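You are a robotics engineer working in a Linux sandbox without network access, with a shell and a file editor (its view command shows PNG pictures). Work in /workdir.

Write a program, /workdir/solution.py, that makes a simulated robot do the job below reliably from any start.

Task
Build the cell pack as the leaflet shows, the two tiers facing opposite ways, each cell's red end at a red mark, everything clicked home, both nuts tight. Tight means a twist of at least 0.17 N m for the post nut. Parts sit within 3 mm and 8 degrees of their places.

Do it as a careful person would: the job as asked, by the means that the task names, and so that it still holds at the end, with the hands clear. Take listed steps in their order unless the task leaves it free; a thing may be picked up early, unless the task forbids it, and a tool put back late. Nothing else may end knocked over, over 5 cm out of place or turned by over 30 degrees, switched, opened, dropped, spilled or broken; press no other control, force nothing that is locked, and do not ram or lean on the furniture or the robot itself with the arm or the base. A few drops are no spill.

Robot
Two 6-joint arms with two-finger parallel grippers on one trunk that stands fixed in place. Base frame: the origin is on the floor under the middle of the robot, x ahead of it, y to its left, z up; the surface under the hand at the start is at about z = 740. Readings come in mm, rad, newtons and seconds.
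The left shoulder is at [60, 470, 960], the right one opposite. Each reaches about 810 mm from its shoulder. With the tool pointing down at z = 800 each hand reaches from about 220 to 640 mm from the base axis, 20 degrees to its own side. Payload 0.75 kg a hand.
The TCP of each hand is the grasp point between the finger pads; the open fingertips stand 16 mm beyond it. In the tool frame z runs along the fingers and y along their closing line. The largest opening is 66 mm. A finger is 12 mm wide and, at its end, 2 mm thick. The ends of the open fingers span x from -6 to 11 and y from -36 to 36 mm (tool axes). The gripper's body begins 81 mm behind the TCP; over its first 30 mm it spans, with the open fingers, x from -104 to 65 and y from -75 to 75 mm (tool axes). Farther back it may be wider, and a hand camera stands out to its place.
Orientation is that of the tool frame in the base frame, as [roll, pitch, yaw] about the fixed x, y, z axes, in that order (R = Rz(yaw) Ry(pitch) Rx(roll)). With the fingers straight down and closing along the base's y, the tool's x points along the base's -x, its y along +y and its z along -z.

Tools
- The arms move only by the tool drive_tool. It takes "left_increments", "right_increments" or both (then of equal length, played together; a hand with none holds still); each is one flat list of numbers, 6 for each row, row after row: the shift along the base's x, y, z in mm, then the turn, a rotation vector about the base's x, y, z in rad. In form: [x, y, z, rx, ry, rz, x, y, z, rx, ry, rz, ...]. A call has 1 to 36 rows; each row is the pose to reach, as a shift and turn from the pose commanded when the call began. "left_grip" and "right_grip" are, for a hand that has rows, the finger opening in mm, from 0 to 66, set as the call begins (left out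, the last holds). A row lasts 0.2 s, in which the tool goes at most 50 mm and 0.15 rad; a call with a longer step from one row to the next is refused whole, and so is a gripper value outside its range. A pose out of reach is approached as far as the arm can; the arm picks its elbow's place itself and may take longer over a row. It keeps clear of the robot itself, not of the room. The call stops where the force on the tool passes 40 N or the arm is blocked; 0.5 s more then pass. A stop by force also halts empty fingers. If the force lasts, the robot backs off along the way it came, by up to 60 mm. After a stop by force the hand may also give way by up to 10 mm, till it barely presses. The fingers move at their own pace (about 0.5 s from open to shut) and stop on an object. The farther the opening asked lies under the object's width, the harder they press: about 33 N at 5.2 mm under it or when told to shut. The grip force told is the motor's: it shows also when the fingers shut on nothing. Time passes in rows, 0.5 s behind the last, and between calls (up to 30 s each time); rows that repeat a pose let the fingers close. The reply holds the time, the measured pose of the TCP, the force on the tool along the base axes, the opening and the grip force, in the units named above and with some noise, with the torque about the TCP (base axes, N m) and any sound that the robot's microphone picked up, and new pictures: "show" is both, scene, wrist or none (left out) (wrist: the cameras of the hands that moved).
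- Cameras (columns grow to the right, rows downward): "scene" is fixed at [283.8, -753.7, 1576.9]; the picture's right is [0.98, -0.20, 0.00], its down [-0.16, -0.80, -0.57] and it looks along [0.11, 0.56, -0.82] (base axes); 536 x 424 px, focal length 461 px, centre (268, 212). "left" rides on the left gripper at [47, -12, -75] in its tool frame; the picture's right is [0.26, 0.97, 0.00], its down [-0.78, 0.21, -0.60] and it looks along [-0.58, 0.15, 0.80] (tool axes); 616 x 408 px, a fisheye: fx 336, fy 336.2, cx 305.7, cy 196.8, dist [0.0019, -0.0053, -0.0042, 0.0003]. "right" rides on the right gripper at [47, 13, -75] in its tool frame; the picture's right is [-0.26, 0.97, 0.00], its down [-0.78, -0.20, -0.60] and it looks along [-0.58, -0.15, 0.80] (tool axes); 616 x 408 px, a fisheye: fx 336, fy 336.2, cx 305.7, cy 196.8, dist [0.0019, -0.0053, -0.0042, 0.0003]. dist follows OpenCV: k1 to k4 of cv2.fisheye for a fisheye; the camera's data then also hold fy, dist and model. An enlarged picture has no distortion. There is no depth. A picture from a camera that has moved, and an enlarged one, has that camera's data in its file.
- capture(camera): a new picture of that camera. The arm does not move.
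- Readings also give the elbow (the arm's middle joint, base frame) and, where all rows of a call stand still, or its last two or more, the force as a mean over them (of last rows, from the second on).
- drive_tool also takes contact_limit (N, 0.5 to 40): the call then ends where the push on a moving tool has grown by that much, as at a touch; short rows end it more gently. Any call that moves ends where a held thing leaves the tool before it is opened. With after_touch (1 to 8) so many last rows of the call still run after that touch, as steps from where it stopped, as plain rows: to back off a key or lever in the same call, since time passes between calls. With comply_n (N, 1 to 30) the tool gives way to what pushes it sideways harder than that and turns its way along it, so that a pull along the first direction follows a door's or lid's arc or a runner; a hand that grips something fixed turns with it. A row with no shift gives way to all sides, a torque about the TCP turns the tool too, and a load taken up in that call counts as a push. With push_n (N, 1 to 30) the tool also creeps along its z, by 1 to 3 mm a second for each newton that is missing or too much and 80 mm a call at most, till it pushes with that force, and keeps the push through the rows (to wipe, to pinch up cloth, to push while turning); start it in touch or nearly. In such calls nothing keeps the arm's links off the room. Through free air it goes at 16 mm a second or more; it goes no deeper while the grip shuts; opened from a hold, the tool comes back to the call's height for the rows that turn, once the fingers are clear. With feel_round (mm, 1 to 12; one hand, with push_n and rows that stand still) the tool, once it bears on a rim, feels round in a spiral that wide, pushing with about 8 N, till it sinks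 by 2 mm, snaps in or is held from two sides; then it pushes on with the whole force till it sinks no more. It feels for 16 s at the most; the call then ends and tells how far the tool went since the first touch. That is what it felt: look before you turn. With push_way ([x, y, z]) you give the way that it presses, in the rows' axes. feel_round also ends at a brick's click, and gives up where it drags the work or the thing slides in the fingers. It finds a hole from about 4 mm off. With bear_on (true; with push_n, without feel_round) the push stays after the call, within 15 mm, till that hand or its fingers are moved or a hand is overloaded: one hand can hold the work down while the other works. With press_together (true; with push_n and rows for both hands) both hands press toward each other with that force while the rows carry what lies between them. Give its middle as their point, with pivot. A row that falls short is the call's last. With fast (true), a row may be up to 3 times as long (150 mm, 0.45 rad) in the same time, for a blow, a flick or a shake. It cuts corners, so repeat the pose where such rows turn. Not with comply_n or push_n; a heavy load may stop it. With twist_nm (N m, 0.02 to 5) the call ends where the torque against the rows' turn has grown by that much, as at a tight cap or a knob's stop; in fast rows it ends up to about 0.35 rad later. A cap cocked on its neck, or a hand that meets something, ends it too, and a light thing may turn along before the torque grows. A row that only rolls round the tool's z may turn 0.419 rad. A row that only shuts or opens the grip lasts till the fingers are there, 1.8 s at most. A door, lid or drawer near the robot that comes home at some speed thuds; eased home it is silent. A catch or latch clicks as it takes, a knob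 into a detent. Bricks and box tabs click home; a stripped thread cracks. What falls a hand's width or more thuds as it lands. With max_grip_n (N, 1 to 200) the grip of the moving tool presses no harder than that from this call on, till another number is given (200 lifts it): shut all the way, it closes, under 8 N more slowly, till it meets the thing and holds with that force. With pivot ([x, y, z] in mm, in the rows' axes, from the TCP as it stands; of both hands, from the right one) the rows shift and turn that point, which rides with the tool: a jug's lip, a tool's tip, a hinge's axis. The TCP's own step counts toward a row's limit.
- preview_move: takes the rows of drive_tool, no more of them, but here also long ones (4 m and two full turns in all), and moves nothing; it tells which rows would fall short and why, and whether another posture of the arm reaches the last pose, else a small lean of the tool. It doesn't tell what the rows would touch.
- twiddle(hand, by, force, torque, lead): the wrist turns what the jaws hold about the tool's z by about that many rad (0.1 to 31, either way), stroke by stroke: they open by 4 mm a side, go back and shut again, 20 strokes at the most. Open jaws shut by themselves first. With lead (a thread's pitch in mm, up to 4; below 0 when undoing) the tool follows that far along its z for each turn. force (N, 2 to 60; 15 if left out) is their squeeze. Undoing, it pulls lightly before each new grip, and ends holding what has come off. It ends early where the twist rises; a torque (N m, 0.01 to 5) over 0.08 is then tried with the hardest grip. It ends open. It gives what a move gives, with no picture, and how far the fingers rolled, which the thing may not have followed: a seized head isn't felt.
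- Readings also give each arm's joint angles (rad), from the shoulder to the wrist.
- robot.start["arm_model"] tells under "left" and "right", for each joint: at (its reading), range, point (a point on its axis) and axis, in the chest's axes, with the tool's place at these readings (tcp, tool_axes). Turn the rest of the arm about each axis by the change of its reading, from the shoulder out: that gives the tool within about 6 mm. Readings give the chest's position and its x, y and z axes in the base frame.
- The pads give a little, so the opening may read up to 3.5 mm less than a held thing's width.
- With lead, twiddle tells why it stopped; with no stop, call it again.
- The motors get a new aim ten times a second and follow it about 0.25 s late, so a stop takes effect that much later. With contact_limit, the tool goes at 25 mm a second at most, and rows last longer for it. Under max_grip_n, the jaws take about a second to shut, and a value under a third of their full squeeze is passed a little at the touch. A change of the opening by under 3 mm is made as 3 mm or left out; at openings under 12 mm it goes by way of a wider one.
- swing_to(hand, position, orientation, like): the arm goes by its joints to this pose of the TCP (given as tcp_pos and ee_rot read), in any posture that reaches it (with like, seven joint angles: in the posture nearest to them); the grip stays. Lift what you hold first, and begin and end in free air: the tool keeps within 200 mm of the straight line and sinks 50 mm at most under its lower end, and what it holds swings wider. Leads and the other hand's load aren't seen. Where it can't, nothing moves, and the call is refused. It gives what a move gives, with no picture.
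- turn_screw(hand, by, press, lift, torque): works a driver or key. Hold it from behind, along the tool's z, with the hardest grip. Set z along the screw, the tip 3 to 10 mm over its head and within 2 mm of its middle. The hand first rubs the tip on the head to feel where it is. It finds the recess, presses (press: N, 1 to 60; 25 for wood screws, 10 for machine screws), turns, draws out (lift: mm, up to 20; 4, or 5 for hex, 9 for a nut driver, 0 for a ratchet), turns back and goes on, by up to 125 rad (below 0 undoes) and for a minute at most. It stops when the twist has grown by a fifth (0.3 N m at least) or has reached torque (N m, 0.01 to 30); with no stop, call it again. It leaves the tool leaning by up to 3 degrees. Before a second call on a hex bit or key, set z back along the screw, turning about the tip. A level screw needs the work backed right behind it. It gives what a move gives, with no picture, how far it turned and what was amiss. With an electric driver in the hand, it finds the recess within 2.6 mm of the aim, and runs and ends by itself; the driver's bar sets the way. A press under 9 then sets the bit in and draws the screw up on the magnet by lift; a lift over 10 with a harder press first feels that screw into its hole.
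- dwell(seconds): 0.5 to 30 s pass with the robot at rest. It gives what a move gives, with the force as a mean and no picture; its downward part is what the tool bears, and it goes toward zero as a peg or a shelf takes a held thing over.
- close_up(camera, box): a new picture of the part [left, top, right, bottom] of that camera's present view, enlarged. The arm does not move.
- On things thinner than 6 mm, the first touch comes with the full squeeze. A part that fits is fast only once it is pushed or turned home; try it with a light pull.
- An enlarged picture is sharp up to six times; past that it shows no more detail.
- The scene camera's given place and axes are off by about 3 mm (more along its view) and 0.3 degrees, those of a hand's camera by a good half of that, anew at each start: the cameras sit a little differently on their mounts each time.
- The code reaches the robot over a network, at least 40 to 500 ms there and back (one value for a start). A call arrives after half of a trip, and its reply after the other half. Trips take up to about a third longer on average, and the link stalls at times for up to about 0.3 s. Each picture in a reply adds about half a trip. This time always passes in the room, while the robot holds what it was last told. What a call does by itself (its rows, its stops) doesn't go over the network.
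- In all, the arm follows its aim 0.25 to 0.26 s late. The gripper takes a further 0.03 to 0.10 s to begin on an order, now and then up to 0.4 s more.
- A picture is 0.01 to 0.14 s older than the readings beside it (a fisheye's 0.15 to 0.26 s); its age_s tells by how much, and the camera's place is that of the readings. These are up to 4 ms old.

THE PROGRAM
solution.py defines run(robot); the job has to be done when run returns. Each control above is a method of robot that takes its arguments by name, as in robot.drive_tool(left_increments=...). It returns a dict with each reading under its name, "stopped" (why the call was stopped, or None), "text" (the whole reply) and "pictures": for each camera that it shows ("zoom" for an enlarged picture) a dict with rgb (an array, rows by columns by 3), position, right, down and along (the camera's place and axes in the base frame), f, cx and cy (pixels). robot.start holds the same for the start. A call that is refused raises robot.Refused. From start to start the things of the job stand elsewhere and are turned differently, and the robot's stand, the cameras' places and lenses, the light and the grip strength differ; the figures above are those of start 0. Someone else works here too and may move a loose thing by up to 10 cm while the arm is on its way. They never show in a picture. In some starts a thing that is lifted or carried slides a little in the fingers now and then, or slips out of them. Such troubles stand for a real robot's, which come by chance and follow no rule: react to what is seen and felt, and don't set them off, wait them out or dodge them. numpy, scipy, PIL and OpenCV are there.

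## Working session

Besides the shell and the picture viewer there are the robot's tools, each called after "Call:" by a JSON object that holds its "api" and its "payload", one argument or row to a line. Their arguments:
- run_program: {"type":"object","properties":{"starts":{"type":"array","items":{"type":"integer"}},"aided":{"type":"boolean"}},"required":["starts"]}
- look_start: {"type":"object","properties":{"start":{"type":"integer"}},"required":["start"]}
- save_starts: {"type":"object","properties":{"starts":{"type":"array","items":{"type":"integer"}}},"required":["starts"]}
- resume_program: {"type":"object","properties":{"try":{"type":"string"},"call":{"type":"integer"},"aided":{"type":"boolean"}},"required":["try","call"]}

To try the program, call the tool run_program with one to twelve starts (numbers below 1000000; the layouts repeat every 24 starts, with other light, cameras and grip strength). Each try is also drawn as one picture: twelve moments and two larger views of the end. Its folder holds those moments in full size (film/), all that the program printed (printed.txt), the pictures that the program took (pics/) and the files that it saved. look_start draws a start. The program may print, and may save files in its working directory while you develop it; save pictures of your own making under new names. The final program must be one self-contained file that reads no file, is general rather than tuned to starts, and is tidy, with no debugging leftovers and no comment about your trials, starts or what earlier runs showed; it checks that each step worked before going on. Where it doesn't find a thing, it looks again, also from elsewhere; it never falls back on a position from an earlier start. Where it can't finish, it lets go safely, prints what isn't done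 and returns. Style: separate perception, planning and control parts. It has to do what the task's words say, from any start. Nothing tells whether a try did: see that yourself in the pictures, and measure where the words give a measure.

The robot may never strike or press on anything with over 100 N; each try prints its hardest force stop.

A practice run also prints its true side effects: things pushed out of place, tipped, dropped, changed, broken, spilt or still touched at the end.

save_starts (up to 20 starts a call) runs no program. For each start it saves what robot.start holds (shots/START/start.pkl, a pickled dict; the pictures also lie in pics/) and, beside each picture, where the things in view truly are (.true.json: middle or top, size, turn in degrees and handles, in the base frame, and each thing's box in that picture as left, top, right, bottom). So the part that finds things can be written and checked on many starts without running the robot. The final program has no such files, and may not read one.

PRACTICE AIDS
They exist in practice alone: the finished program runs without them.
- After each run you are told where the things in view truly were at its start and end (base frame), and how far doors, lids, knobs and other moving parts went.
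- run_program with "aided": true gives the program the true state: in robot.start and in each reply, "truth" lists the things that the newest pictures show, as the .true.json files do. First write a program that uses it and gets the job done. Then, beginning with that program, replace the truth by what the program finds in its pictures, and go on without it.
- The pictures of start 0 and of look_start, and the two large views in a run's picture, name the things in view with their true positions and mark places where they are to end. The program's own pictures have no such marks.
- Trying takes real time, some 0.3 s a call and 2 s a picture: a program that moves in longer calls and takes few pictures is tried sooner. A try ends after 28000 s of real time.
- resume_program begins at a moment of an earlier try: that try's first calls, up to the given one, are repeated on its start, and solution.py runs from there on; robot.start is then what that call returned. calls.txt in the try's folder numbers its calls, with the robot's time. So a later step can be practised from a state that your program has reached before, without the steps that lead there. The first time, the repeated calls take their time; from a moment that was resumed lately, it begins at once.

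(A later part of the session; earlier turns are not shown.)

```bash
cd /workdir; sed -n 300,548p src/i_skills.py
```

```text
    def put_away(self, hand):
        """Set the held part down on a free place in front of the pack."""
        thing, pick = hand.held, hand.plan.pick
        self.lift(hand, HOVER)
        pick.costs = np.where(np.arange(len(pick.costs)) == hand.plan.number, 0, np.inf)
        near = FRONT + EY * hand.arm.sign * 100
        hand.plan = plan_removal([pick], self.world.relief([thing]), thing, thing.kind.rests, near) or hand.plan
        self.set_down(hand)

    def slide(self, hand, goal):
        """Drag the held base over the mat, aiming the farther ahead the more it lags."""
        tool, lead = goal @ inv(hand.load), np.zeros(6)
        for _ in range(5):
            hand.line(nudge(raised(tool, 3), lead), 7, rest=1)
            lag = between(hand.tool, tool) * [1, 1, 0, 0, 0, 1]
            if np.linalg.norm(lag[:2]) < 3:
                break
            lead = np.clip(lead + 0.9 * lag, -35, 35)
        hand.command(np.linspace(hand.aim, hand.balance(hand.q), 3)[1:])
        self.release(hand, 22)
        self.lift(hand, HOVER + 10)
        self.find_pack(hand)

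    def find_pack(self, hand):
        picture = hand.picture()
        if not any(self.finder.track_pack(picture, reach) for reach in (4, 9, 16)):
            raise Failed('the pack does not show clearly')

    def review_pack(self):
        """Look at the pack from above, and at what lies on and round it."""
        base = self.world.the(BASE)
        picture = self.view(self.working_hand(base.middle), base.middle, leaning(0), 220)
        if picture is not None and any(self.finder.track_pack(picture, reach) for reach in (4, 9, 16)):
            self.finder.scan(picture)
        else:
            self.relocate(base)

    def seated(self, hand, height=0.0):
        """The tool's pose at which the held part is a height above its seat."""
        return raised(self.world.the(BASE).place @ hand.plan.seat.home @ hand.plan.put_twin @ inv(hand.load), height)

    def rehearse(self, plan):
        """Measure the pack from where the hand will hold a part that is large enough to hide it."""
        hand = self.hands[plan.arm.side]
        self.engage(hand)
        self.travel(hand, hand.arm.joints(raised(plan.goal @ plan.put_twin @ plan.grasp, plan.seat.entry + 15)), WIDEST)
        self.find_pack(hand)

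    def gauge(self, hand):
        """Measure the held part and, unless it hides that, the pack. Returns the part's guides in the tool's frame."""
        self.measure_load(hand)
        if hand.held.kind not in LARGE:
            self.find_pack(hand)
        return apply(hand.load @ inv(hand.plan.put_twin), hand.plan.seat.guides)

    def line_up(self, hand, seat, offset):
        """Bring the held part just over its seat, or an offset beside it. Returns its guides and the tool's pose at the seat's mouth."""
        guides = self.gauge(hand)
        hand.line(self.seated(hand, seat.entry + 7), 5)
        hand.settle(self.seated(hand, seat.entry + 6), guides, 2.5)
        if seat.kind is not CELL:
            guides = self.gauge(hand)
        mouth = shift(y=offset) @ self.seated(hand, seat.entry)
        hand.align(mouth, guides, 1.2 if seat.kind is CELL else 0.35)
        if seat.kind is not CELL and hand.miss(mouth, guides)[1] > 8:
            hand.sink(hand.miss(mouth, guides)[1] - 4.5, guides)
            hand.align(mouth, guides, 0.35, 5)
        return guides, mouth

    def enter(self, hand, seat, offset, feeling):
        """Lower the held part into its seat, `feeling` for the way if it catches. Returns how far its guides stay from their homes."""
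        def caught():
            return feeling and -seat.bite < hand.miss(mouth, guides)[1] < BLOCKED

        guides, mouth = self.line_up(hand, seat, offset)
        hand.sink(hand.miss(mouth, guides)[1] + 7, guides)
        if caught():
            hand.press(raised(mouth, -5), guides.mean(0), [3])
        if caught():
            hand.feel()
        if seat.kind is NUT:
            self.gauge(hand)
        elif hand.miss(mouth, guides)[1] <= -seat.bite:
            hand.line(self.seated(hand, seat.give + seat.drop), 3.5, rest=1)
        if seat.kind not in (CELL, NUT):
            self.measure_load(hand)
        home = self.world.the(BASE).place @ seat.home
        return apply(hand.held.place @ inv(hand.plan.put_twin), seat.guides) - apply(home, seat.guides)

    def find_way_in(self, hand, seat):
        """Enter the held part into its seat, trying several times; one that proves to be upside down is put away.

        A cover that rides on one end, and so draws the hand towards its other end, is tried farther towards the first.
        """
        thing, offset, doubts, clicks = hand.held, 0.0, 0, self.link.clicks
        self.travel(hand, hand.arm.joints(self.seated(hand, seat.entry + 20)))
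        for attempt in range(5):
            offsets = self.enter(hand, seat, offset, seat.kind is not NUT or attempt > 1)
            heights = offsets[:, 2]
            if seat.overturned(heights) and self.link.clicks == clicks:
                doubts += 1
            elif seat.admits(offsets):
                return
            elif seat.kind is COVER:
                drawn = between(self.seated(hand), hand.tool)[1] - offset
                offset += 1.2 * np.clip((heights[1] - heights[0]) / 4 - drawn / 2, -1, 1)
            self.lift(hand, max(seat.entry + 15 - heights.min(), 10))
            if doubts > 1:
                self.put_away(hand)
                thing.place = thing.place @ thing.kind.overturned
                raise Failed(f'the {thing.kind.name} was upside down')
        raise Failed(f'the {seat.name} does not go into its place')

    def insert(self, hand):
        """Put the held part into its seat and let go of it."""
        thing, seat, clicks = hand.held, hand.plan.seat, self.link.clicks
        self.find_way_in(hand, seat)
        if seat.forces and self.link.clicks == clicks:
            hand.press(self.seated(hand), apply(hand.load @ inv(hand.plan.put_twin), seat.guides.mean(0)), seat.forces)
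        thing.clicked = self.link.clicks > clicks
        if seat.kind is NUT:
            hand.bear_down(1.0)
            hand.roll(hand.aim[5] + 0.8, 0.2)
        self.release(hand, hand.plan.width + (3.5 if seat.kind is CELL else 12))
        thing.seat, thing.place = seat, self.world.the(BASE).place @ seat.home
        if seat.kind is not NUT:
            self.lift(hand, 22)

    def measure_seated(self, hand, thing):
        """How high above its home a part is, or None if it doesn't show in its seat."""
        seat = thing.seat
        self.find_pack(hand)
        picture = hand.picture() if thing.kind in LARGE else hand.close_up(thing.middle, thing.kind.shape[0].radius + 16)
        fit, place = self.finder.fit_seated(picture, thing, min(seat.entry, 11))
        in_line = np.linalg.norm(place[:2, 3]) < 2.5 and place[2, 2] > np.cos(8 * DEG)
        low = place[2, 3] < (seat.entry + 1 if thing.kind is NUT else seat.give + 6)
        return place[2, 3] if fit.share > thing.kind.convincing - 0.1 and in_line and low else None

    @staticmethod
    def unseat(thing):
        """Count a part that is astray as loose again."""
        thing.place, thing.seat = raised(thing.place, thing.seat.entry / 2), None
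        thing.failures += 1
        raise Failed(f'the {thing.kind.name} does not sit in its place')

    def inspect_seat(self, hand, thing):
        """Check a part in its seat from one side after the other, till it shows there. Returns how high above its home it is."""
        for towards in (-20, -75, 35):
            self.view(hand, thing.middle, leaning(hand.arm.sign * (towards + 20) * DEG, 30 * DEG, hand.arm.sign * towards * DEG), 170)
            height = self.measure_seated(hand, thing)
            if height is not None:
                return height
        self.unseat(thing)

    def push_home(self, hand, thing, along, forces):
        """Press with the fingertips on a part, a share of its length off its middle: till it clicks, if it is one that does."""
        seat, clicks = thing.seat, self.link.clicks
        gap, yaws = (8.0, (0, np.pi)) if thing.kind is CELL else (TIPS_SHUT, ALL_YAWS)
        top = shift(*along * np.diff(seat.guides, axis=0)[0] * (thing.kind not in LARGE) + EZ * seat.top)
        tool = plan_push(hand.arm, self.world.relief(), thing.place @ top, gap, yaws, hand.tool)
        if tool is None:
            raise Failed(f'the fingertips cannot get at the {thing.kind.name}')
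        on_part, step = inv(thing.place) @ tool, between(hand.tool, raised(tool, seat.give + 8))
        if np.linalg.norm(step[3:]) > 0.3 or np.linalg.norm(step[:2]) > 25 or step[2] > 0:
            self.travel(hand, hand.arm.joints(raised(tool, seat.give + 22)), 30.0)
            self.find_pack(hand)
        tool, point = thing.place @ on_part, apply(inv(on_part), top[:3, 3])
        touch = raised(tool, seat.give + 2)
        hand.line(raised(touch, 6), 4, grip=gap)
        hand.align(touch, [point], 1.2)
        hand.sink(hand.miss(touch, [point])[1] + 2, [point])
        if hand.miss(tool, [point])[1] > seat.entry - seat.bite + 1.5:
            self.unseat(thing)
        hand.press(tool, point, forces if seat.clicks else LIGHT_PUSH)
        thing.clicked = self.link.clicks > clicks
        self.lift(hand, 30)

    def secure(self, hand, thing):
        """Make a part that is in its seat fast there: clicked home, lying flat, or screwed tight."""
        seat = thing.seat
        if thing.kind is NUT:
            self.tighten(hand, thing, self.run_down(hand, thing))
            hand.grip(36.0)
            return self.lift(hand, 25)
        heights = []
        for along, forces in ((0, PUSHES), (0.25, FIRM_PUSHES), (-0.25, FIRM_PUSHES)):
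            if not thing.clicked and (seat.clicks or along):
                if thing.kind is not CELL and hand.arm.sign * thing.middle[1] < -10:
                    hand = self.nearer_hand(thing.middle)
                    self.engage(hand)
                self.push_home(hand, thing, along, forces)
            if thing.clicked:
                return
            heights.append(self.inspect_seat(hand, thing))
            if heights[-1] < 2 and not seat.clicks:
                return
        if np.median(heights) > 0.6:
            raise Failed(f'the {seat.name} is not home')

    def reach_nut(self, hand, nut):
        """Bring the open fingers down round a nut on its post."""
        self.travel(hand, hand.arm.joints(raised(over_nut(nut, QUARTER), 30)), 36.0)
        self.find_pack(hand)
        hand.line(over_nut(nut, QUARTER), 5)

    def regrip_nut(self, hand, nut, angle, squeeze):
        """Open, measure the pack and the nut on its post, wind the wrist back and shut again. Returns the nut's height over its seat."""
        if np.linalg.norm(hand.tool[:3, 3] - nut.middle) > 20:
            self.reach_nut(hand, nut)
        hand.bear_down(0)
        hand.roll(hand.q[0] + hand.arm.sign * QUARTER, 0.4, grip=36.0)
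        hand.anchor()
        height = self.measure_seated(hand, nut)
        if height is None:
            self.lift(hand, 25)
            height = self.inspect_seat(hand, nut)
            self.reach_nut(hand, nut)
        hand.roll(angle, 0.4)
        hand.settle(over_nut(nut, heading(hand.tool[:, 0])), [TIP], 0.8)
        hand.grip(0, max_grip_n=squeeze)
        return height

    def run_down(self, hand, nut):
        """Spin a nut down its post with a light grip till it is felt and seen to sit. Returns the wrist's idle torque."""
        idle = []
        for _ in range(14):
            height = self.regrip_nut(hand, nut, -ROLL_END, 14.0)
            hand.bear_down(0.3 if height < nut.seat.entry - 2.5 else 1.0)
            if not hand.roll(ROLL_END, 0.3 if height > 2.2 else 0.165, twist_nm=0.09):
                idle.append(hand.twist)
            elif height < 1.8:
                return max(np.median(idle), 0.04) if idle else 0.06
        raise Failed('the nut does not run down its post')

    def tighten(self, hand, nut, idle):
        """Turn a nut on in small steps with the hardest grip, till the twist is well over what is asked. Returns that twist."""
        best = 0.0
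        for _ in range(3):
            self.regrip_nut(hand, nut, -1.0, 200.0)
            twists = [0.0]
            while len(twists) < 20 and best < TWIST_AIM:
                hand.roll(hand.aim[5] + (0.04 if twists[-1] > 0.1 else 0.08), 0.05)
                twists.append(hand.twist - idle)
                best = max(best, min(twists[-2:]))
            hand.roll(hand.q[5], 0.05)
            if best > TIGHT + 0.03:
                return best
        raise Failed('the nut does not get tight')
```

```bash
cd /workdir; cat src/e_world.py src/g_plan.py
```

```text
# =====================================================================================
# What is known of the room
# =====================================================================================

class Thing:
    """A part and its pose. It has a `seat` once it is in the pack, and a `landmark` while it serves the calibration.

    `evidence` is how well it has been seen, `failures` how often the work on it has gone wrong, and `eluded` whether a grip missed it.
    """

    def __init__(self, kind, place):
        self.kind, self.place = kind, place
        self.landmark, self.seat, self.held, self.clicked = None, None, False, False
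        self.evidence, self.failures, self.eluded = 0.0, 0, False

    @property
    def loose(self):
        return not (self.seat or self.held)

    @property
    def shallowness(self):
        """By how much a grip on it may fall short of its depth: the more, the more often it could not be had."""
        return 1.0 + np.clip(self.failures - 1, 0, 3)

    @property
    def middle(self):
        return apply(self.place, self.kind.shape[0].middle)


class Relief:
    """The heights of the room's surfaces on a grid of 1 mm."""

    CORNER, SIZE = np.array([140, -800]), np.array([630, 1600])
    # For the fingertips, the shanks and the hand's body: the least room beside and under them, and what is ample.
    TIGHT, AMPLE, TRAVEL = ((1, 0.2), (3, 1), (11, 4)), ((4, 0.2), (7, 5), (20, 12)), ((14, 14), (16, 14), (24, 14))

    def __init__(self, bodies):
        self.layers = {0: np.zeros(self.SIZE, np.float32)}
        for solids, place in bodies:
            for solid in solids:
                self.add(solid, place)

    def add(self, solid, place):
        outline = apply(place, solid.points)[:, :2] - self.CORNER
        low, high = (np.clip(v, 0, self.SIZE).astype(int) for v in (np.ceil(outline.min(0)), outline.max(0) + 1))
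        xs, ys = (np.arange(low[k], high[k], dtype=np.float32) + self.CORNER[k] - np.float32(place[k, 3]) for k in (0, 1))
        top, bottom = np.float32(np.inf), np.float32(-np.inf)
        for (a, b, c), d in zip(solid.planes[:, :3] @ place[:3, :3].T, solid.planes[:, 3]):
            level = np.add.outer(np.float32(a) * xs + np.float32(d), np.float32(b) * ys) / np.float32(-c if abs(c) > 1e-5 else -1e-5)
            top, bottom = (top, np.maximum(bottom, level)) if c < -1e-5 else (np.minimum(top, level), bottom)
        window = self.layers[0][low[0]:high[0], low[1]:high[1]]
        np.maximum(window, np.where(top >= bottom, top + np.float32(place[2, 3]), 0), out=window)

    def height(self, points, radius=0):
        """The highest surface within a radius of each point, or with a radius below 0 the lowest."""
        if radius not in self.layers:
            spread = cv2.dilate if radius > 0 else cv2.erode
            self.layers[radius] = spread(self.layers[0], np.ones((2 * abs(radius) + 1,) * 2, np.uint8))
        rows, columns = (np.clip(points[..., k] - (self.CORNER[k] - 0.5), 0, self.SIZE[k] - 1).astype(np.intp) for k in (0, 1))
        return self.layers[radius][rows, columns]

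    def room(self, tools, clouds, margins):
        """For each pose of the tool, by how much the clouds of points on it could sink before one lacks its margins."""
        least = np.full(len(tools), np.inf)
        for cloud, (beside, under) in zip(clouds, margins):
            for k in range(0, len(tools), 200):
                some = tools[k:k + 200].astype(np.float32)
                points = cloud.astype(np.float32) @ some[:, :3, :3].transpose(0, 2, 1) + some[:, None, :3, 3]
                least[k:k + 200] = np.minimum(least[k:k + 200], (points[..., 2] - self.height(points, beside)).min(1) - under)
        return least


class World:
    def __init__(self):
        self.things, self.tops = [], (None, None)
        self.unseen = [([box((150, 770), (-800, 800), (TABLE_Z, 822), GROUND)], np.eye(4))]

    def add(self, kind, place):
        self.things.append(Thing(kind, place))
        return self.things[-1]

    def all(self, kind):
        return [thing for thing in self.things if thing.kind is kind]

    def the(self, kind):
        return next(iter(self.all(kind)), None)

    def loose(self, kind):
        return [thing for thing in self.all(kind) if thing.loose]

    def complete(self):
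        return all(len(self.all(kind)) >= count for kind, count in STOCK.items())

    def pack(self):
        """The base and all that has been put into it, from the bottom up."""
        return [self.the(BASE)] + sorted((thing for thing in self.things if thing.seat), key=lambda thing: LEAFLET.index(thing.seat))

    def pack_shape(self):
        return BASE.shape + [solid for thing in self.pack()[1:] if thing.kind is not COVER for solid in thing.seat.shape]

    def seated_in(self, seat):
        return next((thing for thing in self.things if thing.seat is seat), None)

    def used_up(self, kind):
        return all(self.seated_in(seat) for seat in LEAFLET if seat.kind is kind)

    def seat_fallen(self):
        """Count a loose part that has fallen into an empty seat as put there, unless it has been found astray before."""
        for seat in LEAFLET:
            home = self.the(BASE).place @ seat.home
            for thing, twin in product(self.loose(seat.kind), seat.kind.twins):
                off = apply(thing.place @ twin, seat.guides) - apply(home, seat.guides)
                inside = np.abs(off[:, :2]).max() < 3 and -4 < off[:, 2].min() and off[:, 2].max() < seat.entry - seat.bite
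                if inside and thing.place[2, 2] > 0.8 and not thing.failures and not self.seated_in(seat):
                    thing.seat, thing.place = seat, home

    def on_pack(self, thing):
        x, y, _ = apply(inv(self.the(BASE).place), thing.middle)
        return abs(x) < PLATE_SPAN[0][1] + 8 and abs(y) < PLATE_SPAN[1][1] + 8

    def platforms(self):
        """The relief of the large parts, on which small ones may lie."""
        bodies = [(thing.kind.shape, thing.place) for thing in self.things if thing.seat or (thing.kind in LARGE and not thing.held)]
        key = [place.round(1).tobytes() for _, place in bodies]
        if key != self.tops[0]:
            self.tops = key, Relief(bodies)
        return self.tops[1]

    def move_pack(self, place):
        for thing in self.pack():
            thing.place = place @ thing.seat.home if thing.seat else place

    def bodies(self, without=()):
        return [(thing.kind.shape, thing.place) for thing in self.things if thing not in without]

    def relief(self, without=(), reserved=()):
        return Relief(self.bodies(without) + self.unseen + list(reserved) + [(STAND_SHAPE, np.eye(4))]
                      + [(SURROUNDINGS, mat.place) for mat in self.all(MAT)])


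# =====================================================================================
# Planning
# =====================================================================================

HOVER = 35.0
ROW_SHIFT, ROW_TURN = 40.0, 0.135


def leaning(yaw, tilt=0.0, towards=0.0):
    """The tool's orientation: turned about the vertical, then tilted to point towards a heading."""
    return rot(np.array([np.sin(towards), -np.cos(towards), 0]) * tilt) @ rot(EZ * yaw) @ DOWN


ORIENTATIONS = np.array([leaning(yaw * DEG, tilt * DEG, towards * DEG) for yaw in range(0, 360, 15)
                         for tilt in range(0, 51, 10) for towards in range(0, 360 if tilt else 1, 30)])


def plan_view(arm, relief, target, wish, distance):
    """Joint angles that bring a point well into the camera's picture, with the tool turned about as wished."""
    camera, off_axis = arm.given_mount[:3, 3], 24 * DEG
    sight = unit(np.array([-np.sin(off_axis), -camera[1] / 150, np.cos(off_axis)]))
    unlike = np.arccos(np.clip((np.einsum('nij,ij->n', ORIENTATIONS, wish) - 1) / 2, -1, 1)) \
        + 2 * np.arccos(np.clip(ORIENTATIONS[:, :, 2] @ wish[:, 2], -1, 1))
    for far in distance * np.array([1, 1.25, 1.6, 2]):
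        tools = poses(target - ORIENTATIONS @ (camera + far * sight), ORIENTATIONS)
        reached = np.flatnonzero(arm.slack(arm.joints(tools, 1, 0)) > 0.08)
        best = reached[np.argsort(unlike[reached])[:150]]
        free = best[relief.room(tools[best], hand_cloud(WIDEST, WIDEST), Relief.TRAVEL) > 10]
        if len(free):
            return arm.joints(tools[free[0]])
    return None


def plan_transit(arm, relief, start, goal, gaps, load=None):
    """Joint angles from start to goal, raised on the way so that the hand and its load (points on the tool) pass over everything."""
    plain = np.linspace(start, goal, 41)
    tools = arm.true_pose(plain)
    clouds = list(hand_cloud(*gaps))
    if load is not None:
        clouds[0] = np.vstack([clouds[0], load])
    lack = np.maximum(-relief.room(tools, clouds, Relief.TRAVEL), 0)
    run = np.linalg.norm(np.diff(tools[:, :3, 3], axis=0), axis=1) + 100 * np.abs(np.diff(plain[:, 3:], axis=0)).max(1)
    run = np.r_[0, np.cumsum(run)]
    tools[:, 2, 3] += (lack - 0.5 * np.abs(run - run[:, None])).max(1)
    raised = np.clip(plain + wrap(arm.joints(tools) - plain), JOINT_LOW, JOINT_HIGH)
    return np.vstack([start, raised, goal])


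def row_efforts(arm, path):
    """How many rows each step of a path of joint angles needs at the greatest speed."""
    tools = arm.read_pose(path)
    steps = np.array([between(a, b) for a, b in zip(tools, tools[1:])])
    return np.maximum(np.linalg.norm(steps[:, :3], axis=1) / ROW_SHIFT, np.linalg.norm(steps[:, 3:], axis=1) / ROW_TURN)


def paced(arm, path, pace=1.0):
    """A path cut into rows, at a share of the greatest speed, starting and ending gently."""
    effort = np.r_[0, np.cumsum(row_efforts(arm, path) + 1e-6)]
    counts = np.arange(1, int(effort[-1] / pace / 0.93) + 4)
    speeds = np.minimum(1, np.minimum(0.4 * counts, 0.3 * counts[::-1] - 0.15))
    return np.stack([np.interp(np.cumsum(speeds) / speeds.sum() * effort[-1], effort, joint) for joint in path.T], 1)


LEANS = np.arange(-45, 46, 7.5) * DEG
GOOD_ENOUGH = 3.0
# The point before the pack round which parts are set down on their way.
FRONT = np.array([370, 0, MAT_Z])


def raised(places, height):
    return shift(z=height) @ places


@lru_cache(maxsize=None)
def grasps_of(kind):
    """The ways to hold a part: the tool's poses in its frame, the widths between the fingers, and how poor each hold is."""
    grasps = []
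    for grip in kind.grips:
        for flip, lean, spot, depth in product((0, np.pi), LEANS, grip.spots, grip.depths):
            turn, tip = rot(EY * lean) @ rot(EZ * flip) @ DOWN, np.array([spot, 0, 5 * abs(np.sin(lean)) - depth])
            grasps.append((grip.frame @ pose(tip - turn @ [grip.centre, 0, TIP[2]], turn), grip.width,
                           0.02 * abs(spot) + 0.15 * (grip.depths[0] - depth)))
    return [np.array(column) for column in zip(*grasps)]


def reach_costs(arm, tools, rise, lean=0.0):
    """How awkward each pose of the tool is for the arm and its camera; inf where the arm can't come down to it."""
    tilt = np.arccos(np.clip(-tools[:, 2, 2], -1, 1))
    costs, some = np.full(len(tools), np.inf), np.flatnonzero(tilt < 68 * DEG)
    low, high = arm.joints(tools[some], 1, lean), arm.joints(raised(tools[some], rise), 1, 2 * lean)
    slack = np.minimum(arm.slack(low), arm.slack(high)) - (np.abs(low - high).max(1) > 1)
    grazing = np.arccos(np.clip(tools[some, 2, :3] @ unit(arm.given_mount[:3, 3] - TIP), -1, 1))
    costs[some] = np.where(slack > 0.03, tilt[some] ** 2 + 2 * ramp(slack, 0.35, 0) ** 2 + ramp(grazing, 45 * DEG, 90 * DEG), np.inf)
    return costs


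class Stances:
    """For each grasp of a part at a pose, with one arm: its cost, the best twin of that pose, the fingers' opening and the lift needed.

    The fingers open by one of `spreads` (mm, cost) beyond the part's width; the part may stay up to `give` above the pose.
    """

    PICKING, PUTTING = ((12, 0.0), (6, 0.8), (3.5, 2.5)), ((3.5, 0.0),)

    def __init__(self, arm, relief, kind, place, spreads, give=0.0, rise=HOVER, wanted=True):
        grasps, widths, _ = grasps_of(kind)
        twins = place @ kind.twins
        twin, grasp = np.nonzero(np.broadcast_to(wanted, (len(twins), len(grasps))))
        tools = twins[twin] @ grasps[grasp]
        reach = reach_costs(arm, tools, rise, 2 * DEG * (kind is NUT and spreads is self.PUTTING)) + 3 * tools[:, 2, 1] ** 2
        table = np.full((len(spreads), len(twins), len(grasps), 2), np.inf)
        for width, (k, (spread, penalty)) in product(set(widths), enumerate(spreads)):
            some = np.flatnonzero(np.isfinite(reach) & (widths[grasp] == width))
            clouds = hand_cloud(width, width + spread)
            lift = np.maximum(-relief.room(tools[some], clouds, Relief.TIGHT), 0)
            some, lift = some[lift <= give], lift[lift <= give]
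            cramped = np.clip(-relief.room(tools[some], clouds, Relief.AMPLE) - lift, 0, 10)
            table[k, twin[some], grasp[some]] = np.stack([reach[some] + penalty + 0.15 * cramped + 0.15 * lift, lift], 1)
        spread, twin = np.divmod(table[..., 0].reshape(-1, len(grasps)).argmin(0), len(twins))
        self.arm, self.kind, self.twins, self.openings = arm, kind, kind.twins[twin], widths + np.array(spreads)[spread, 0]
        self.costs, self.lifts = table[spread, twin, np.arange(len(grasps))].T
        self.place = place


class Transfer:
    """The best way for one arm to take a part from one stance to another."""

    def __init__(self, pick, put):
        grasps, widths, flaws = grasps_of(pick.kind)
        costs = pick.costs + put.costs + flaws
        k = costs.argmin()
        self.arm, self.cost, self.number, self.grasp, self.width = pick.arm, costs[k], k, grasps[k], widths[k]
        self.pick_twin, self.opening, self.goal, self.put_twin = pick.twins[k], pick.openings[k], put.place, put.twins[k]
        self.pick, self.seat = pick, None


def cheapest(plans):
    return min((plan for plan in plans if plan is not None and np.isfinite(plan.cost)), key=lambda plan: plan.cost, default=None)


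def pick_stances(arms, relief, thing):
    return [Stances(arm, relief, thing.kind, thing.place, Stances.PICKING, thing.shallowness) for arm in arms]


def seat_stances(arms, relief, seat, pack):
    """The stances in a seat. The more upright the hand, the surer its aim: a nut it has to hold from straight above, the cover nearly so."""
    tilts = np.arccos(np.clip(-grasps_of(seat.kind)[0][:, 2, 2], -1, 1))
    wanted = tilts < {NUT: 2, COVER: 46}.get(seat.kind, 180) * DEG
    stances = [Stances(arm, relief, seat.kind, pack @ seat.home, Stances.PUTTING, seat.give + 1.0, seat.entry + 25, wanted) for arm in arms]
    least = min(tilts[np.isfinite(stance.costs)].min(initial=np.pi) for stance in stances)
    needless = (tilts > max(least, 15 * DEG) + DEG) & (seat.kind is COVER)
    for stance in stances:
        stance.costs = np.where(needless, np.inf, stance.costs + (seat.kind is not CELL) * tilts ** 2)
    return stances


def free_places(relief, kind, rests, near, count):
    """Poses in which a part can rest on level ground with room round it, at a number of spots near a point."""
    spots = corners(np.arange(282, 583, 12), np.arange(-600, 601, 12), [0])
    spots[:, 2] = relief.height(spots)
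    spots = spots[np.isin(spots[:, 2].round(), (MAT_Z, TABLE_Z))]
    spots, places = spots[np.argsort(np.linalg.norm(spots[:, :2] - near[:2], axis=1))], []
    for rest in rests:
        turned = poses(np.zeros(3), turns(2, np.arange(0, 1 if kind is NUT and abs(rest[2, 2]) > 0.9 else 360, 30) * DEG))
        feet = thinned(apply(rest, kind.skin) * [1, 1, 0], 10) @ turned[:, :3, :3].transpose(0, 2, 1)
        fits = np.stack([(relief.height(spots[:, None] + foot, 18).max(1) < spots[:, 2] + 0.5)
                         & (relief.height(spots[:, None] + 0.6 * foot, -8).min(1) > spots[:, 2] - 0.5) for foot in feet], 1)
        for _ in range(count):
            left = np.flatnonzero(fits.any(1))
            if len(left):
                k = left[fits[left[:8]].sum(1).argmax()]
                places += list(shift(*spots[k]) @ turned[fits[k]] @ rest)
                fits[np.linalg.norm(spots - spots[k], axis=1) < 55] = False
    return places


def transfer_to(picks, relief, place):
    return cheapest(Transfer(pick, Stances(pick.arm, relief, pick.kind, place, Stances.PICKING[:1], 1.0, wanted=np.isfinite(pick.costs)))
                    for pick in picks if np.isfinite(pick.costs).any())


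def plan_stopover(picks, puts, relief, kind, direct):
    """The first of two transfers that take a part to its seat by way of a free place; unless `direct`, one that stands it up more."""
    plans, askew = [], 10 * np.arccos(np.clip(-grasps_of(kind)[0][:, 2, 2], -1, 1))
    rests = [rest for rest in kind.rests if kind is not NUT or rest[2, 2] > (0.9 if direct else -0.5)]
    for place in free_places(relief, kind, rests, FRONT, 7 if direct else 3):
        first = transfer_to(picks, relief, place)
        if first:
            onward = [(put.arm, put.costs if direct else askew) for put in puts]
            first.cost += min((Stances(arm, relief, kind, place, Stances.PICKING[:1], 1.0, wanted=np.isfinite(costs)).costs + costs).min()
                              for arm, costs in onward)
            plans.append(first)
    return cheapest(plans)


def plan_removal(picks, relief, thing, rests, near):
    """A transfer of a part to a free place near a point, where it lies in one of some of its rests."""
    plans = []
    for place in free_places(relief, thing.kind, rests, near, 5):
        plan = transfer_to(picks, relief, place)
        if plan:
            step = between(thing.place @ plan.pick_twin, place @ plan.put_twin)
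            plan.cost += np.linalg.norm(step[:3]) / 300 + 0.3 * np.linalg.norm(step[3:])
            plans.append(plan)
    return cheapest(plans)


def swept_by_base(start, goal, margin):
    """The room that the base takes on its way to a goal, with a margin there."""
    plate = corners(*PLATE_SPAN, (-40, 40))
    return Solid(np.vstack([apply(start, plate - 3 * np.sign(plate)), apply(goal, plate + margin * np.sign(plate) * [1, 1, 0])]), GROUND)


def plan_workplace(arms, world):
    """Where to slide the base so that each post is well within reach of an upright hand, and what is in the way of that."""
    base, mat, deck = (world.the(kind) for kind in (BASE, MAT, DECK))
    fixed = np.vstack([apply(mat.place, skin(MAT.shape[2:], 4.0)), apply(deck.place @ shift(y=8), DECK.skin)])
    movable = [(thing, apply(thing.place, thing.kind.skin)) for thing in world.things if thing not in (base, mat, deck)]
    choices = []
    for x, y in product(np.arange(430, 531, 2.5), range(-72, 73, 6)):
        goal = flat(x, y, MAT_Z, heading(mat.place[:, 0]))
        tools = [pose(apply(goal, (0, arm.sign * POST_Y, POST_TOP + 15)), DOWN) for arm in arms]
        slack = min(arm.joints(tool, 1, 0)[2] - JOINT_LOW[2] for arm, tool in zip(arms, tools))
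        spare = swept_by_base(base.place, goal, 0).distance(fixed).min() if slack > -0.2 else 0
        if spare > 0:
            narrow, wide = swept_by_base(base.place, goal, 10), swept_by_base(base.place, goal, 20)
            in_way = [thing for thing, points in movable if (narrow if thing.kind is HOLDER else wide).distance(points).min() < 2]
            choices.append((len(in_way) + 40 * max(0.45 - slack, 0) ** 2 + 0.5 * ramp(spare, 5, 0) + abs(y) / 50, goal, in_way))
    return min(choices, key=lambda choice: choice[0])[1:] if choices else (None, [])


def over_nut(nut, yaw):
    """The tool's pose for turning a nut on its post."""
    return flat(*nut.place[:3, 3], yaw) @ pose((-1.2, 0, 5.5 + TIP[2]), rot(EX * np.pi))


def plan_push(arm, relief, top, gap, yaws, now, drag=np.zeros(3)):
    """The tool's pose in which the fingertips best bear on the point `top`, closing along its y turned by one of some yaws."""
    tools = []
    for yaw, lean in product(yaws, LEANS):
        turn = rot(EZ * yaw) @ rot(EY * lean) @ DOWN
        corner = TIP + 5 * EX * np.sign(-turn[2, 0]) * (abs(lean) > 0.01)
        tools.append(top @ pose(-turn @ corner, turn))
    tools = np.array(tools)
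    costs = np.array([2 * (1 + tool[2, 2]) + 0.1 * np.linalg.norm(between(now, tool)[3:]) for tool in tools])
    for some in (tools, shift(*drag) @ tools):
        free = relief.room(raised(some, 1), hand_cloud(gap, gap)[1:], Relief.TIGHT[1:]) >= 0
        costs += np.where(free, reach_costs(arm, some, 25) / 2, np.inf)
    return tools[costs.argmin()] if np.isfinite(costs.min()) else None


def plan_drag(arm, relief, thing):
    """A shift over free, level ground that lets the fingers get round a cramped or leaning part; None if no shift is of use."""
    def cost(step):
        stances = Stances(arm, relief, thing.kind, shift(*step) @ lying, ((22, 0.0), (16, 0.7), (10, 2.0)), 1.0)
        return stances.costs.min() + np.linalg.norm(step) / 40

    points, floor = thinned(apply(thing.place, thing.kind.skin), 3), relief.height(thing.middle, -4)
    axis = np.abs(thing.place[2, :3]).argmax()
    up = thing.place[:3, axis] * np.sign(thing.place[2, axis])
    lying = thing.kind.resting(spin(unit(np.cross(up, EZ)) * np.arccos(min(up[2], 1))) @ thing.place)
    lying = shift(*(thing.middle - apply(lying, thing.kind.shape[0].middle))[:2], floor) @ lying
    ceiling, shares = np.maximum(points[:, 2] + 1, relief.height(points)), np.linspace(0, 1, 20)[:, None, None]
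    steps = [rot(EZ * towards * DEG) @ EX * length for length in (10, 18, 28, 40) for towards in range(0, 360, 20)]
    steps = [step for step in steps if (relief.height(points + shares * step) <= ceiling).all() and relief.height(thing.middle + step, -5) > floor - 0.5]
    costs = [cost(step) for step in steps]
    return steps[np.argmin(costs)] if steps and min(costs) < (cost(np.zeros(3)) - 0.7 if up[2] > 0.95 else np.inf) else None
```

```bash
cd /workdir; cat dev/hooks.py dev/x6.py dev/wp.py dev/sum.py; ls runs | tail -30; ls runs/047_start48
```

```text
import pickle,time,traceback,sys
np.set_printoptions(precision=2,suppress=True,linewidth=200)
OUT=open('log.txt','w',buffering=1);PICS=[];DEV={'calls':0,'t':0}
def log(*a): print('%5.0f c%d'%(DEV['t'],DEV['calls']),*[('%.2f'%x if isinstance(x,(float,np.floating)) else x) for x in a],file=OUT)
def hook(owner,name):
    def deco(f):
        old=getattr(owner,name);setattr(owner,name,lambda *a,**k:f(old,*a,**k))
    return deco
def six(a,b): return between(a,b)*[1,1,1,57.3,57.3,57.3]
@hook(Link,'call')
def _(old,self,tool,**k):
    self.reply['stopped']=None;r=old(self,tool,**k);DEV['calls']+=1;DEV['t']=r['t']
    if r['stopped']: log('STOPPED',tool,r['stopped'][:110])
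    return r
@hook(Hand,'picture')
def _(old,self):
    c=DEV['calls'];p=keep(old,self)
    if DEV['calls']>c+1: log('  unsteady',DEV['calls']-c)
    return p
@hook(Hand,'close_up')
def _(old,*a): return keep(old,*a)
def keep(old,self,*a,**k):
    p=old(self,*a,**k);p.number=DEV['calls']
    d={k:v for k,v in p.__dict__.items() if k not in('screens','_channels','arm','rgb')};d.update(png=cv2.imencode('.png',p.rgb)[1],side=self.side,errors=self.arm.errors.copy(),given=self.arm.given_mount.copy())
    if 'W' in DEV: d['world']=[(t.kind.name,t.place.copy(),t.seat and t.seat.name) for t in DEV['W'].world.things]
    PICS.append(d);return p
@hook(Finder,'sight')
def _(old,self,picture,thing,*a,**k):
    b=thing.place;r=old(self,picture,thing,*a,**k);f=DEV.get('fit')
    log('sight',picture.arm.side[0],thing.kind.name,'FAIL' if r is None else '%.2f %d innov %s'%(f.share,f.count,six(b,f.place)));return r
@hook(Finder,'fit_level')
def _(old,*a,**k): DEV['fit']=old(*a,**k);return DEV['fit']
def dump(w):
    pickle.dump(dict(trace=TRACE,pics=PICS,arms={s:(h.arm.errors,h.arm.given_mount) for s,h in w.hands.items()},world=[(t.kind.name,t.place,t.seat and t.seat.name) for t in w.world.things]),open('dev.pkl','wb'))

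import base64,zlib
KINDS={k.name:k for k in (MAT,BASE,HOLDER,DECK,CELL,NUT,YELLOW_FUSE,GREEN_FUSE,PLUG,COVER)}
SEATS={s.name:s for s in LEAFLET}
def desc(t): return '%s(%.0f %.0f %.0f y%.0f e%.0f)'%(t.kind.name[:4],*t.middle,heading(t.place[:,0 if t.kind in(CELL,NUT,BASE,HOLDER,DECK,MAT) else 1])/DEG,t.evidence)
CKS={}
def checkpoint(job,name):
    w=job.worker;T=w.world.things
    d=dict(calls=DEV['calls'],reply={k:np.array(v).tolist() for k,v in w.link.reply.items() if k not in('pictures','truth','arm_model','text')},parked=[h.side for h in w.parked],
      things=[(t.kind.name,{**t.__dict__,'kind':None,'seat':t.seat and t.seat.name,'landmark':None}) for t in T],
      hands={s:dict({k:v for k,v in h.__dict__.items() if k not in('link','arm','lens','held','plan','lost')},held=h.held and T.index(h.held),arm=(h.arm.given_mount,h.arm.errors),lens={**h.lens.__dict__,'rgb':None}) for s,h in w.hands.items()})
    CKS[name]=d;pickle.dump(CKS,open('ck.pkl','wb'));log('== checkpoint',name)
def restore(robot):
    d=pickle.loads(base64.b64decode(RESUME));w=Worker.__new__(Worker);w.link=Link(robot);w.link.reply={**d['reply'],**w.link.reply};w.world=World();w.world.unseen=[];w.hands={}
    for n,t in d['things']: x=w.world.add(KINDS[n],None);x.__dict__.update(t,kind=KINDS[n],seat=t['seat'] and SEATS[t['seat']])
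    for s,v in d['hands'].items():
        h=w.hands[s]=Hand.__new__(Hand);h.__dict__.update(v,plan=None,lost=[],link=w.link,arm=Arm(s,v['arm'][0]),lens=Picture.__new__(Picture),held=v['held'] and w.world.things[v['held']]);h.arm.errors=v['arm'][1];h.lens.__dict__.update(v['lens'])
    w.finder=Finder(w.world,[h.arm for h in w.hands.values()]);w.parked={w.hands[s] for s in d['parked']};DEV['calls']=d['calls']
    j=Job.__new__(Job);j.worker,j.world,j.arms=w,w.world,[h.arm for h in w.hands.values()];j.troubled=False;w.sweeps=0;return j
def tilt(t): return np.arccos(np.clip(-t[2,2],-1,1))/DEG
@hook(Link,'call')
def _(old,self,tool,**k):
    r=old(self,tool,**k);x=[l for l in r.get('text','').split('\n') if l and not l.startswith(('t:','left','right','chest','stops so','stopped in'))]
    if x and tool!='close_up' and 'show' not in k: log('  text',x)
    return r
@hook(Worker,'approach')
def _(old,self,thing,plan):
    b=thing.place;log('approach',plan.arm.side[0],desc(thing),'cost',plan.cost,'tilts %.0f %.0f'%(tilt(b@plan.pick_twin@plan.grasp),tilt(plan.goal@plan.put_twin@plan.grasp)),'w',plan.width,plan.opening,'to',plan.seat.name if plan.seat else plan.goal[:3,3])
    r=old(self,thing,plan);log('  seen',six(b,thing.place),'ok' if r is not None else 'REPLAN');return r
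@hook(Worker,'grasp')
def _(old,self,hand,thing,plan,tool):
    try: old(self,hand,thing,plan,tool)
    finally: log('  grasp miss',six(tool,hand.tool),'gap',hand.gap,hand.read('grip_force'))
@hook(Finder,'fit_held')
def _(old,self,p,thing,*a):
    f=old(self,p,thing,*a);R=np.kron(np.eye(2),p.tool[:3,:3].T);log('  held',f.share,f.count,R@six(thing.place,f.place));return f
@hook(Finder,'track_pack')
def _(old,self,p,*a):
    b=self.world.the(BASE).place;r=old(self,p,*a);n=self.world.the(BASE).place;log('  pack',r,six(b,n),n[:3,3]);return r
@hook(Hand,'align')
def _(old,self,goal,pts,*a):
    c=DEV['calls'];b=self.miss(self.on_arc(goal,pts),pts)[0];r=old(self,goal,pts,*a);log('  align %.2f -> %.2f in %d, above %.1f'%(b,r,DEV['calls']-c,self.miss(goal,pts)[1]));return r
@hook(Hand,'sink')
def _(old,self,depth,pts):
    b=self.tool;r=old(self,depth,pts);log('  sink',depth,apply(self.tool,pts).mean(0)-apply(b,pts).mean(0),'F',self.read('force'));return r
@hook(Hand,'press')
def _(old,self,goal,pt,forces):
    b=self.tool;c=DEV['calls'];old(self,goal,pt,forces);log('  press',forces[min(DEV['calls']-c-2,len(forces)-1)],apply(self.tool,pt)-apply(goal,pt),'from',apply(b,pt)-apply(goal,pt),'tilt%.0f'%tilt(goal),TRACE[-2][4][:3].round())
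@hook(Worker,'release')
def _(old,self,hand,*a):
    t=hand.held;old(self,hand,*a);log('  released',desc(t),'in pack',six(np.eye(4),inv(self.world.the(BASE).place)@t.place),'gap',hand.gap)
def truth(w,*names):
    T=w.link.reply.get('truth',[]);b=[t for t in T if t['name']=='pack base']
    return ['%s %s y%s t%s z%s'%(t['name'][-6:],t['centre'][:2],t['yaw'],t['tilt'],t['foot_top_z']) for t in T if 'cell' not in t['name'][-6:] and (not b or np.linalg.norm(np.subtract(t['centre'],b[0]['centre']))<115)]
@hook(Finder,'open_side')
def _(old,*a): r=old(*a);log('  open side',r);return r
@hook(Finder,'measure')
def _(old,self,p,t): f=old(self,p,t);log('  measure',t.kind.name,f.share,f.count,six(t.place,f.place));return f
def weigh(hand):
    q0=hand.q;band=STICKING+LOADED_FRICTION*hand.arm.loads(q0);b=q0+DROOP*hand.arm.loads(q0);out=[]
    for s in (1,-1,1,-1):
        amp=(band+0.03)*s*np.array([1,-1,1,1,1,1])
        hand.command(list(np.linspace(hand.aim,b+amp,8)[1:])+[b+amp]*2);q=hand.q
        out.append(hand.aim-q-DROOP*hand.arm.loads(q))
    out=np.array(out);pt=apply(hand.load,hand.held.kind.shape[0].middle) if hand.held else TIP
    log('  weigh',hand.held and hand.held.kind.name,'mid',out.mean(0)*1000,'half',(out[::2].mean(0)-out[1::2].mean(0))*500,'per N',hand.arm.rates(q0,[pt])[0,:,2]/STIFFNESS)
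    hand.follow([q0])
TRACE=[]
@hook(Hand,'command')
def _(old,self,*a,**k):
    r=old(self,*a,**k);TRACE.append((DEV['calls'],self.side,self.aim.copy(),self.q,np.r_[self.read('force'),self.read('wrist_torque')],self.held and self.held.kind.name,np.array(a[0])));return r
@hook(Finder,'fit_seated')
def _(old,self,p,t,*a): f,at=old(self,p,t,*a);log('  seated',t.kind.name,f.share,f.count,six(np.eye(4),at));return f,at
@hook(Worker,'enter')
def _(old,self,hand,seat,offset,feeling):
    r=old(self,hand,seat,offset,feeling);log('  enter',seat.name,offset,r[:,2],'aside %.1f'%np.linalg.norm(r[:,:2],axis=1).max(),'' if seat.admits(r) else '!!');return r
@hook(Hand,'drag')
def _(old,self,step): b=self.tool;old(self,step);log('!! drag',step,six(b,self.tool))
@hook(Worker,'tighten')
def _(old,*a): r=old(*a);log('  twist',r,'idle',a[-1]);return r
@hook(Failed,'__init__')
def _(old,self,m): old(self,m);log('FAILED',m)
for _n in ('clarify','look_for','relocate'):
    hook(Worker,_n)(lambda old,self,t,n=_n:(log('!!',n,desc(t)),old(self,t))[1])
@hook(Worker,'survey')
def _(old,self,*a): log('!! survey 0',a[0]);r=old(self,*a);log('  surveyed',len(r),len(self.world.things));return r
@hook(Finder,'search_cover')
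def _(old,*a): r=old(*a);log('  covers',['%.2f(%.0f %.0f %.0f)'%(s,*apply(p,COVER.shape[0].middle)) for s,p in r[:4]]);return r
@hook(Hand,'let_go')
def _(old,self): log('  let go',self.held.kind.name,self.gap);return old(self)
@hook(Hand,'feel')
def _(old,self): b=self.tool;old(self);log('  !feel',six(b,self.tool))
SKIP=STOP=None
def run(robot):
    j=restore(robot) if RESUME else Job(robot);w=DEV['W']=j.worker
    steps=[('looked',j.look_around),('near',j.draw_base_near)]+[(s.name,lambda s=s:j.fill(s)) for s in LEAFLET if s.kind is not SKIP]+[('away',j.withdraw)]
    if RESUME: steps=steps[[n for n,f in steps].index(RESUME_AT)+1:]
    try:
        for n,f in steps:
            j.persist(f);checkpoint(j,n)
            if n==STOP: break
            if n=='looked': log(*[desc(t) for t in w.world.things])
        print('built')
    except Failed as e: print('gave up at',n)
    except Exception: log(traceback.format_exc());print('crash',traceback.format_exc()[-300:])
    finally: dump(w)
exec(open('/workdir/dev/lib.py').read())
import time
def ckworld(run,name):
    d=pickle.load(open(f'/workdir/runs/{run}/ck.pkl','rb'))[name];w=World();w.unseen=[];arms=[]
    for n,t in d['things']: x=w.add(KINDS[n],None);x.__dict__.update(t,kind=KINDS[n],seat=t['seat'] and SEATS[t['seat']])
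    for s,v in d['hands'].items(): a=Arm(s,v['arm'][0]);a.errors=v['arm'][1];arms.append(a)
    return w,arms
if __name__=='__main__':
  for run in sorted(glob.glob('/workdir/runs/04[23]_start*')):
    run=run.split('/')[-1];w,arms=ckworld(run,'looked');t=time.time();goal,way=plan_workplace(arms,w)
    slack=min(a.joints(pose(apply(goal,(0,a.sign*POST_Y,POST_TOP+15)),DOWN),1)[2]-JOINT_LOW[2] for a in arms)
    print(run,'base',w.the(BASE).place[:2,3].round(),'goal',goal[:2,3],'slack %.2f'%slack,[t.kind.name[:4] for t in way],'%.1fs'%(time.time()-t))
# usage: sum.py RUN... : troubles of each run in brief
import sys,glob,re
for a in sys.argv[1:]:
  for r in sorted(glob.glob(f'/workdir/runs/{a}*')):
    try: L=open(r+'/log.txt').read().split('\n')
    except OSError: continue
    print('==',r.split('/')[-1],L[-2][:40]);at=''
    for l in L:
        if 'checkpoint' in l: at=l.split('checkpoint ')[1]
        if re.search('FAILED|!!|!feel|thud|Error|STOPPED(?!.*(torque grew|it sank))',l): print('  [%s]'%at,re.sub(' +',' ',l[6:])[:125])
043_start17
043_start18
043_start20
043_start21
043_start22
043_start23
044_start12
045_start25
045_start26
045_start27
045_start28
045_start29
045_start30
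045_start31
045_start33
045_start37
045_start40
046_start29
047_start48
047_start51
047_start52
047_start53
047_start55
047_start56
047_start58
047_start61
047_start62
047_start63
047_start64
047_start67
calls.txt
ck.pkl
dev.pkl
film
film.png
log.txt
pics
printed.txt
solution.py
```

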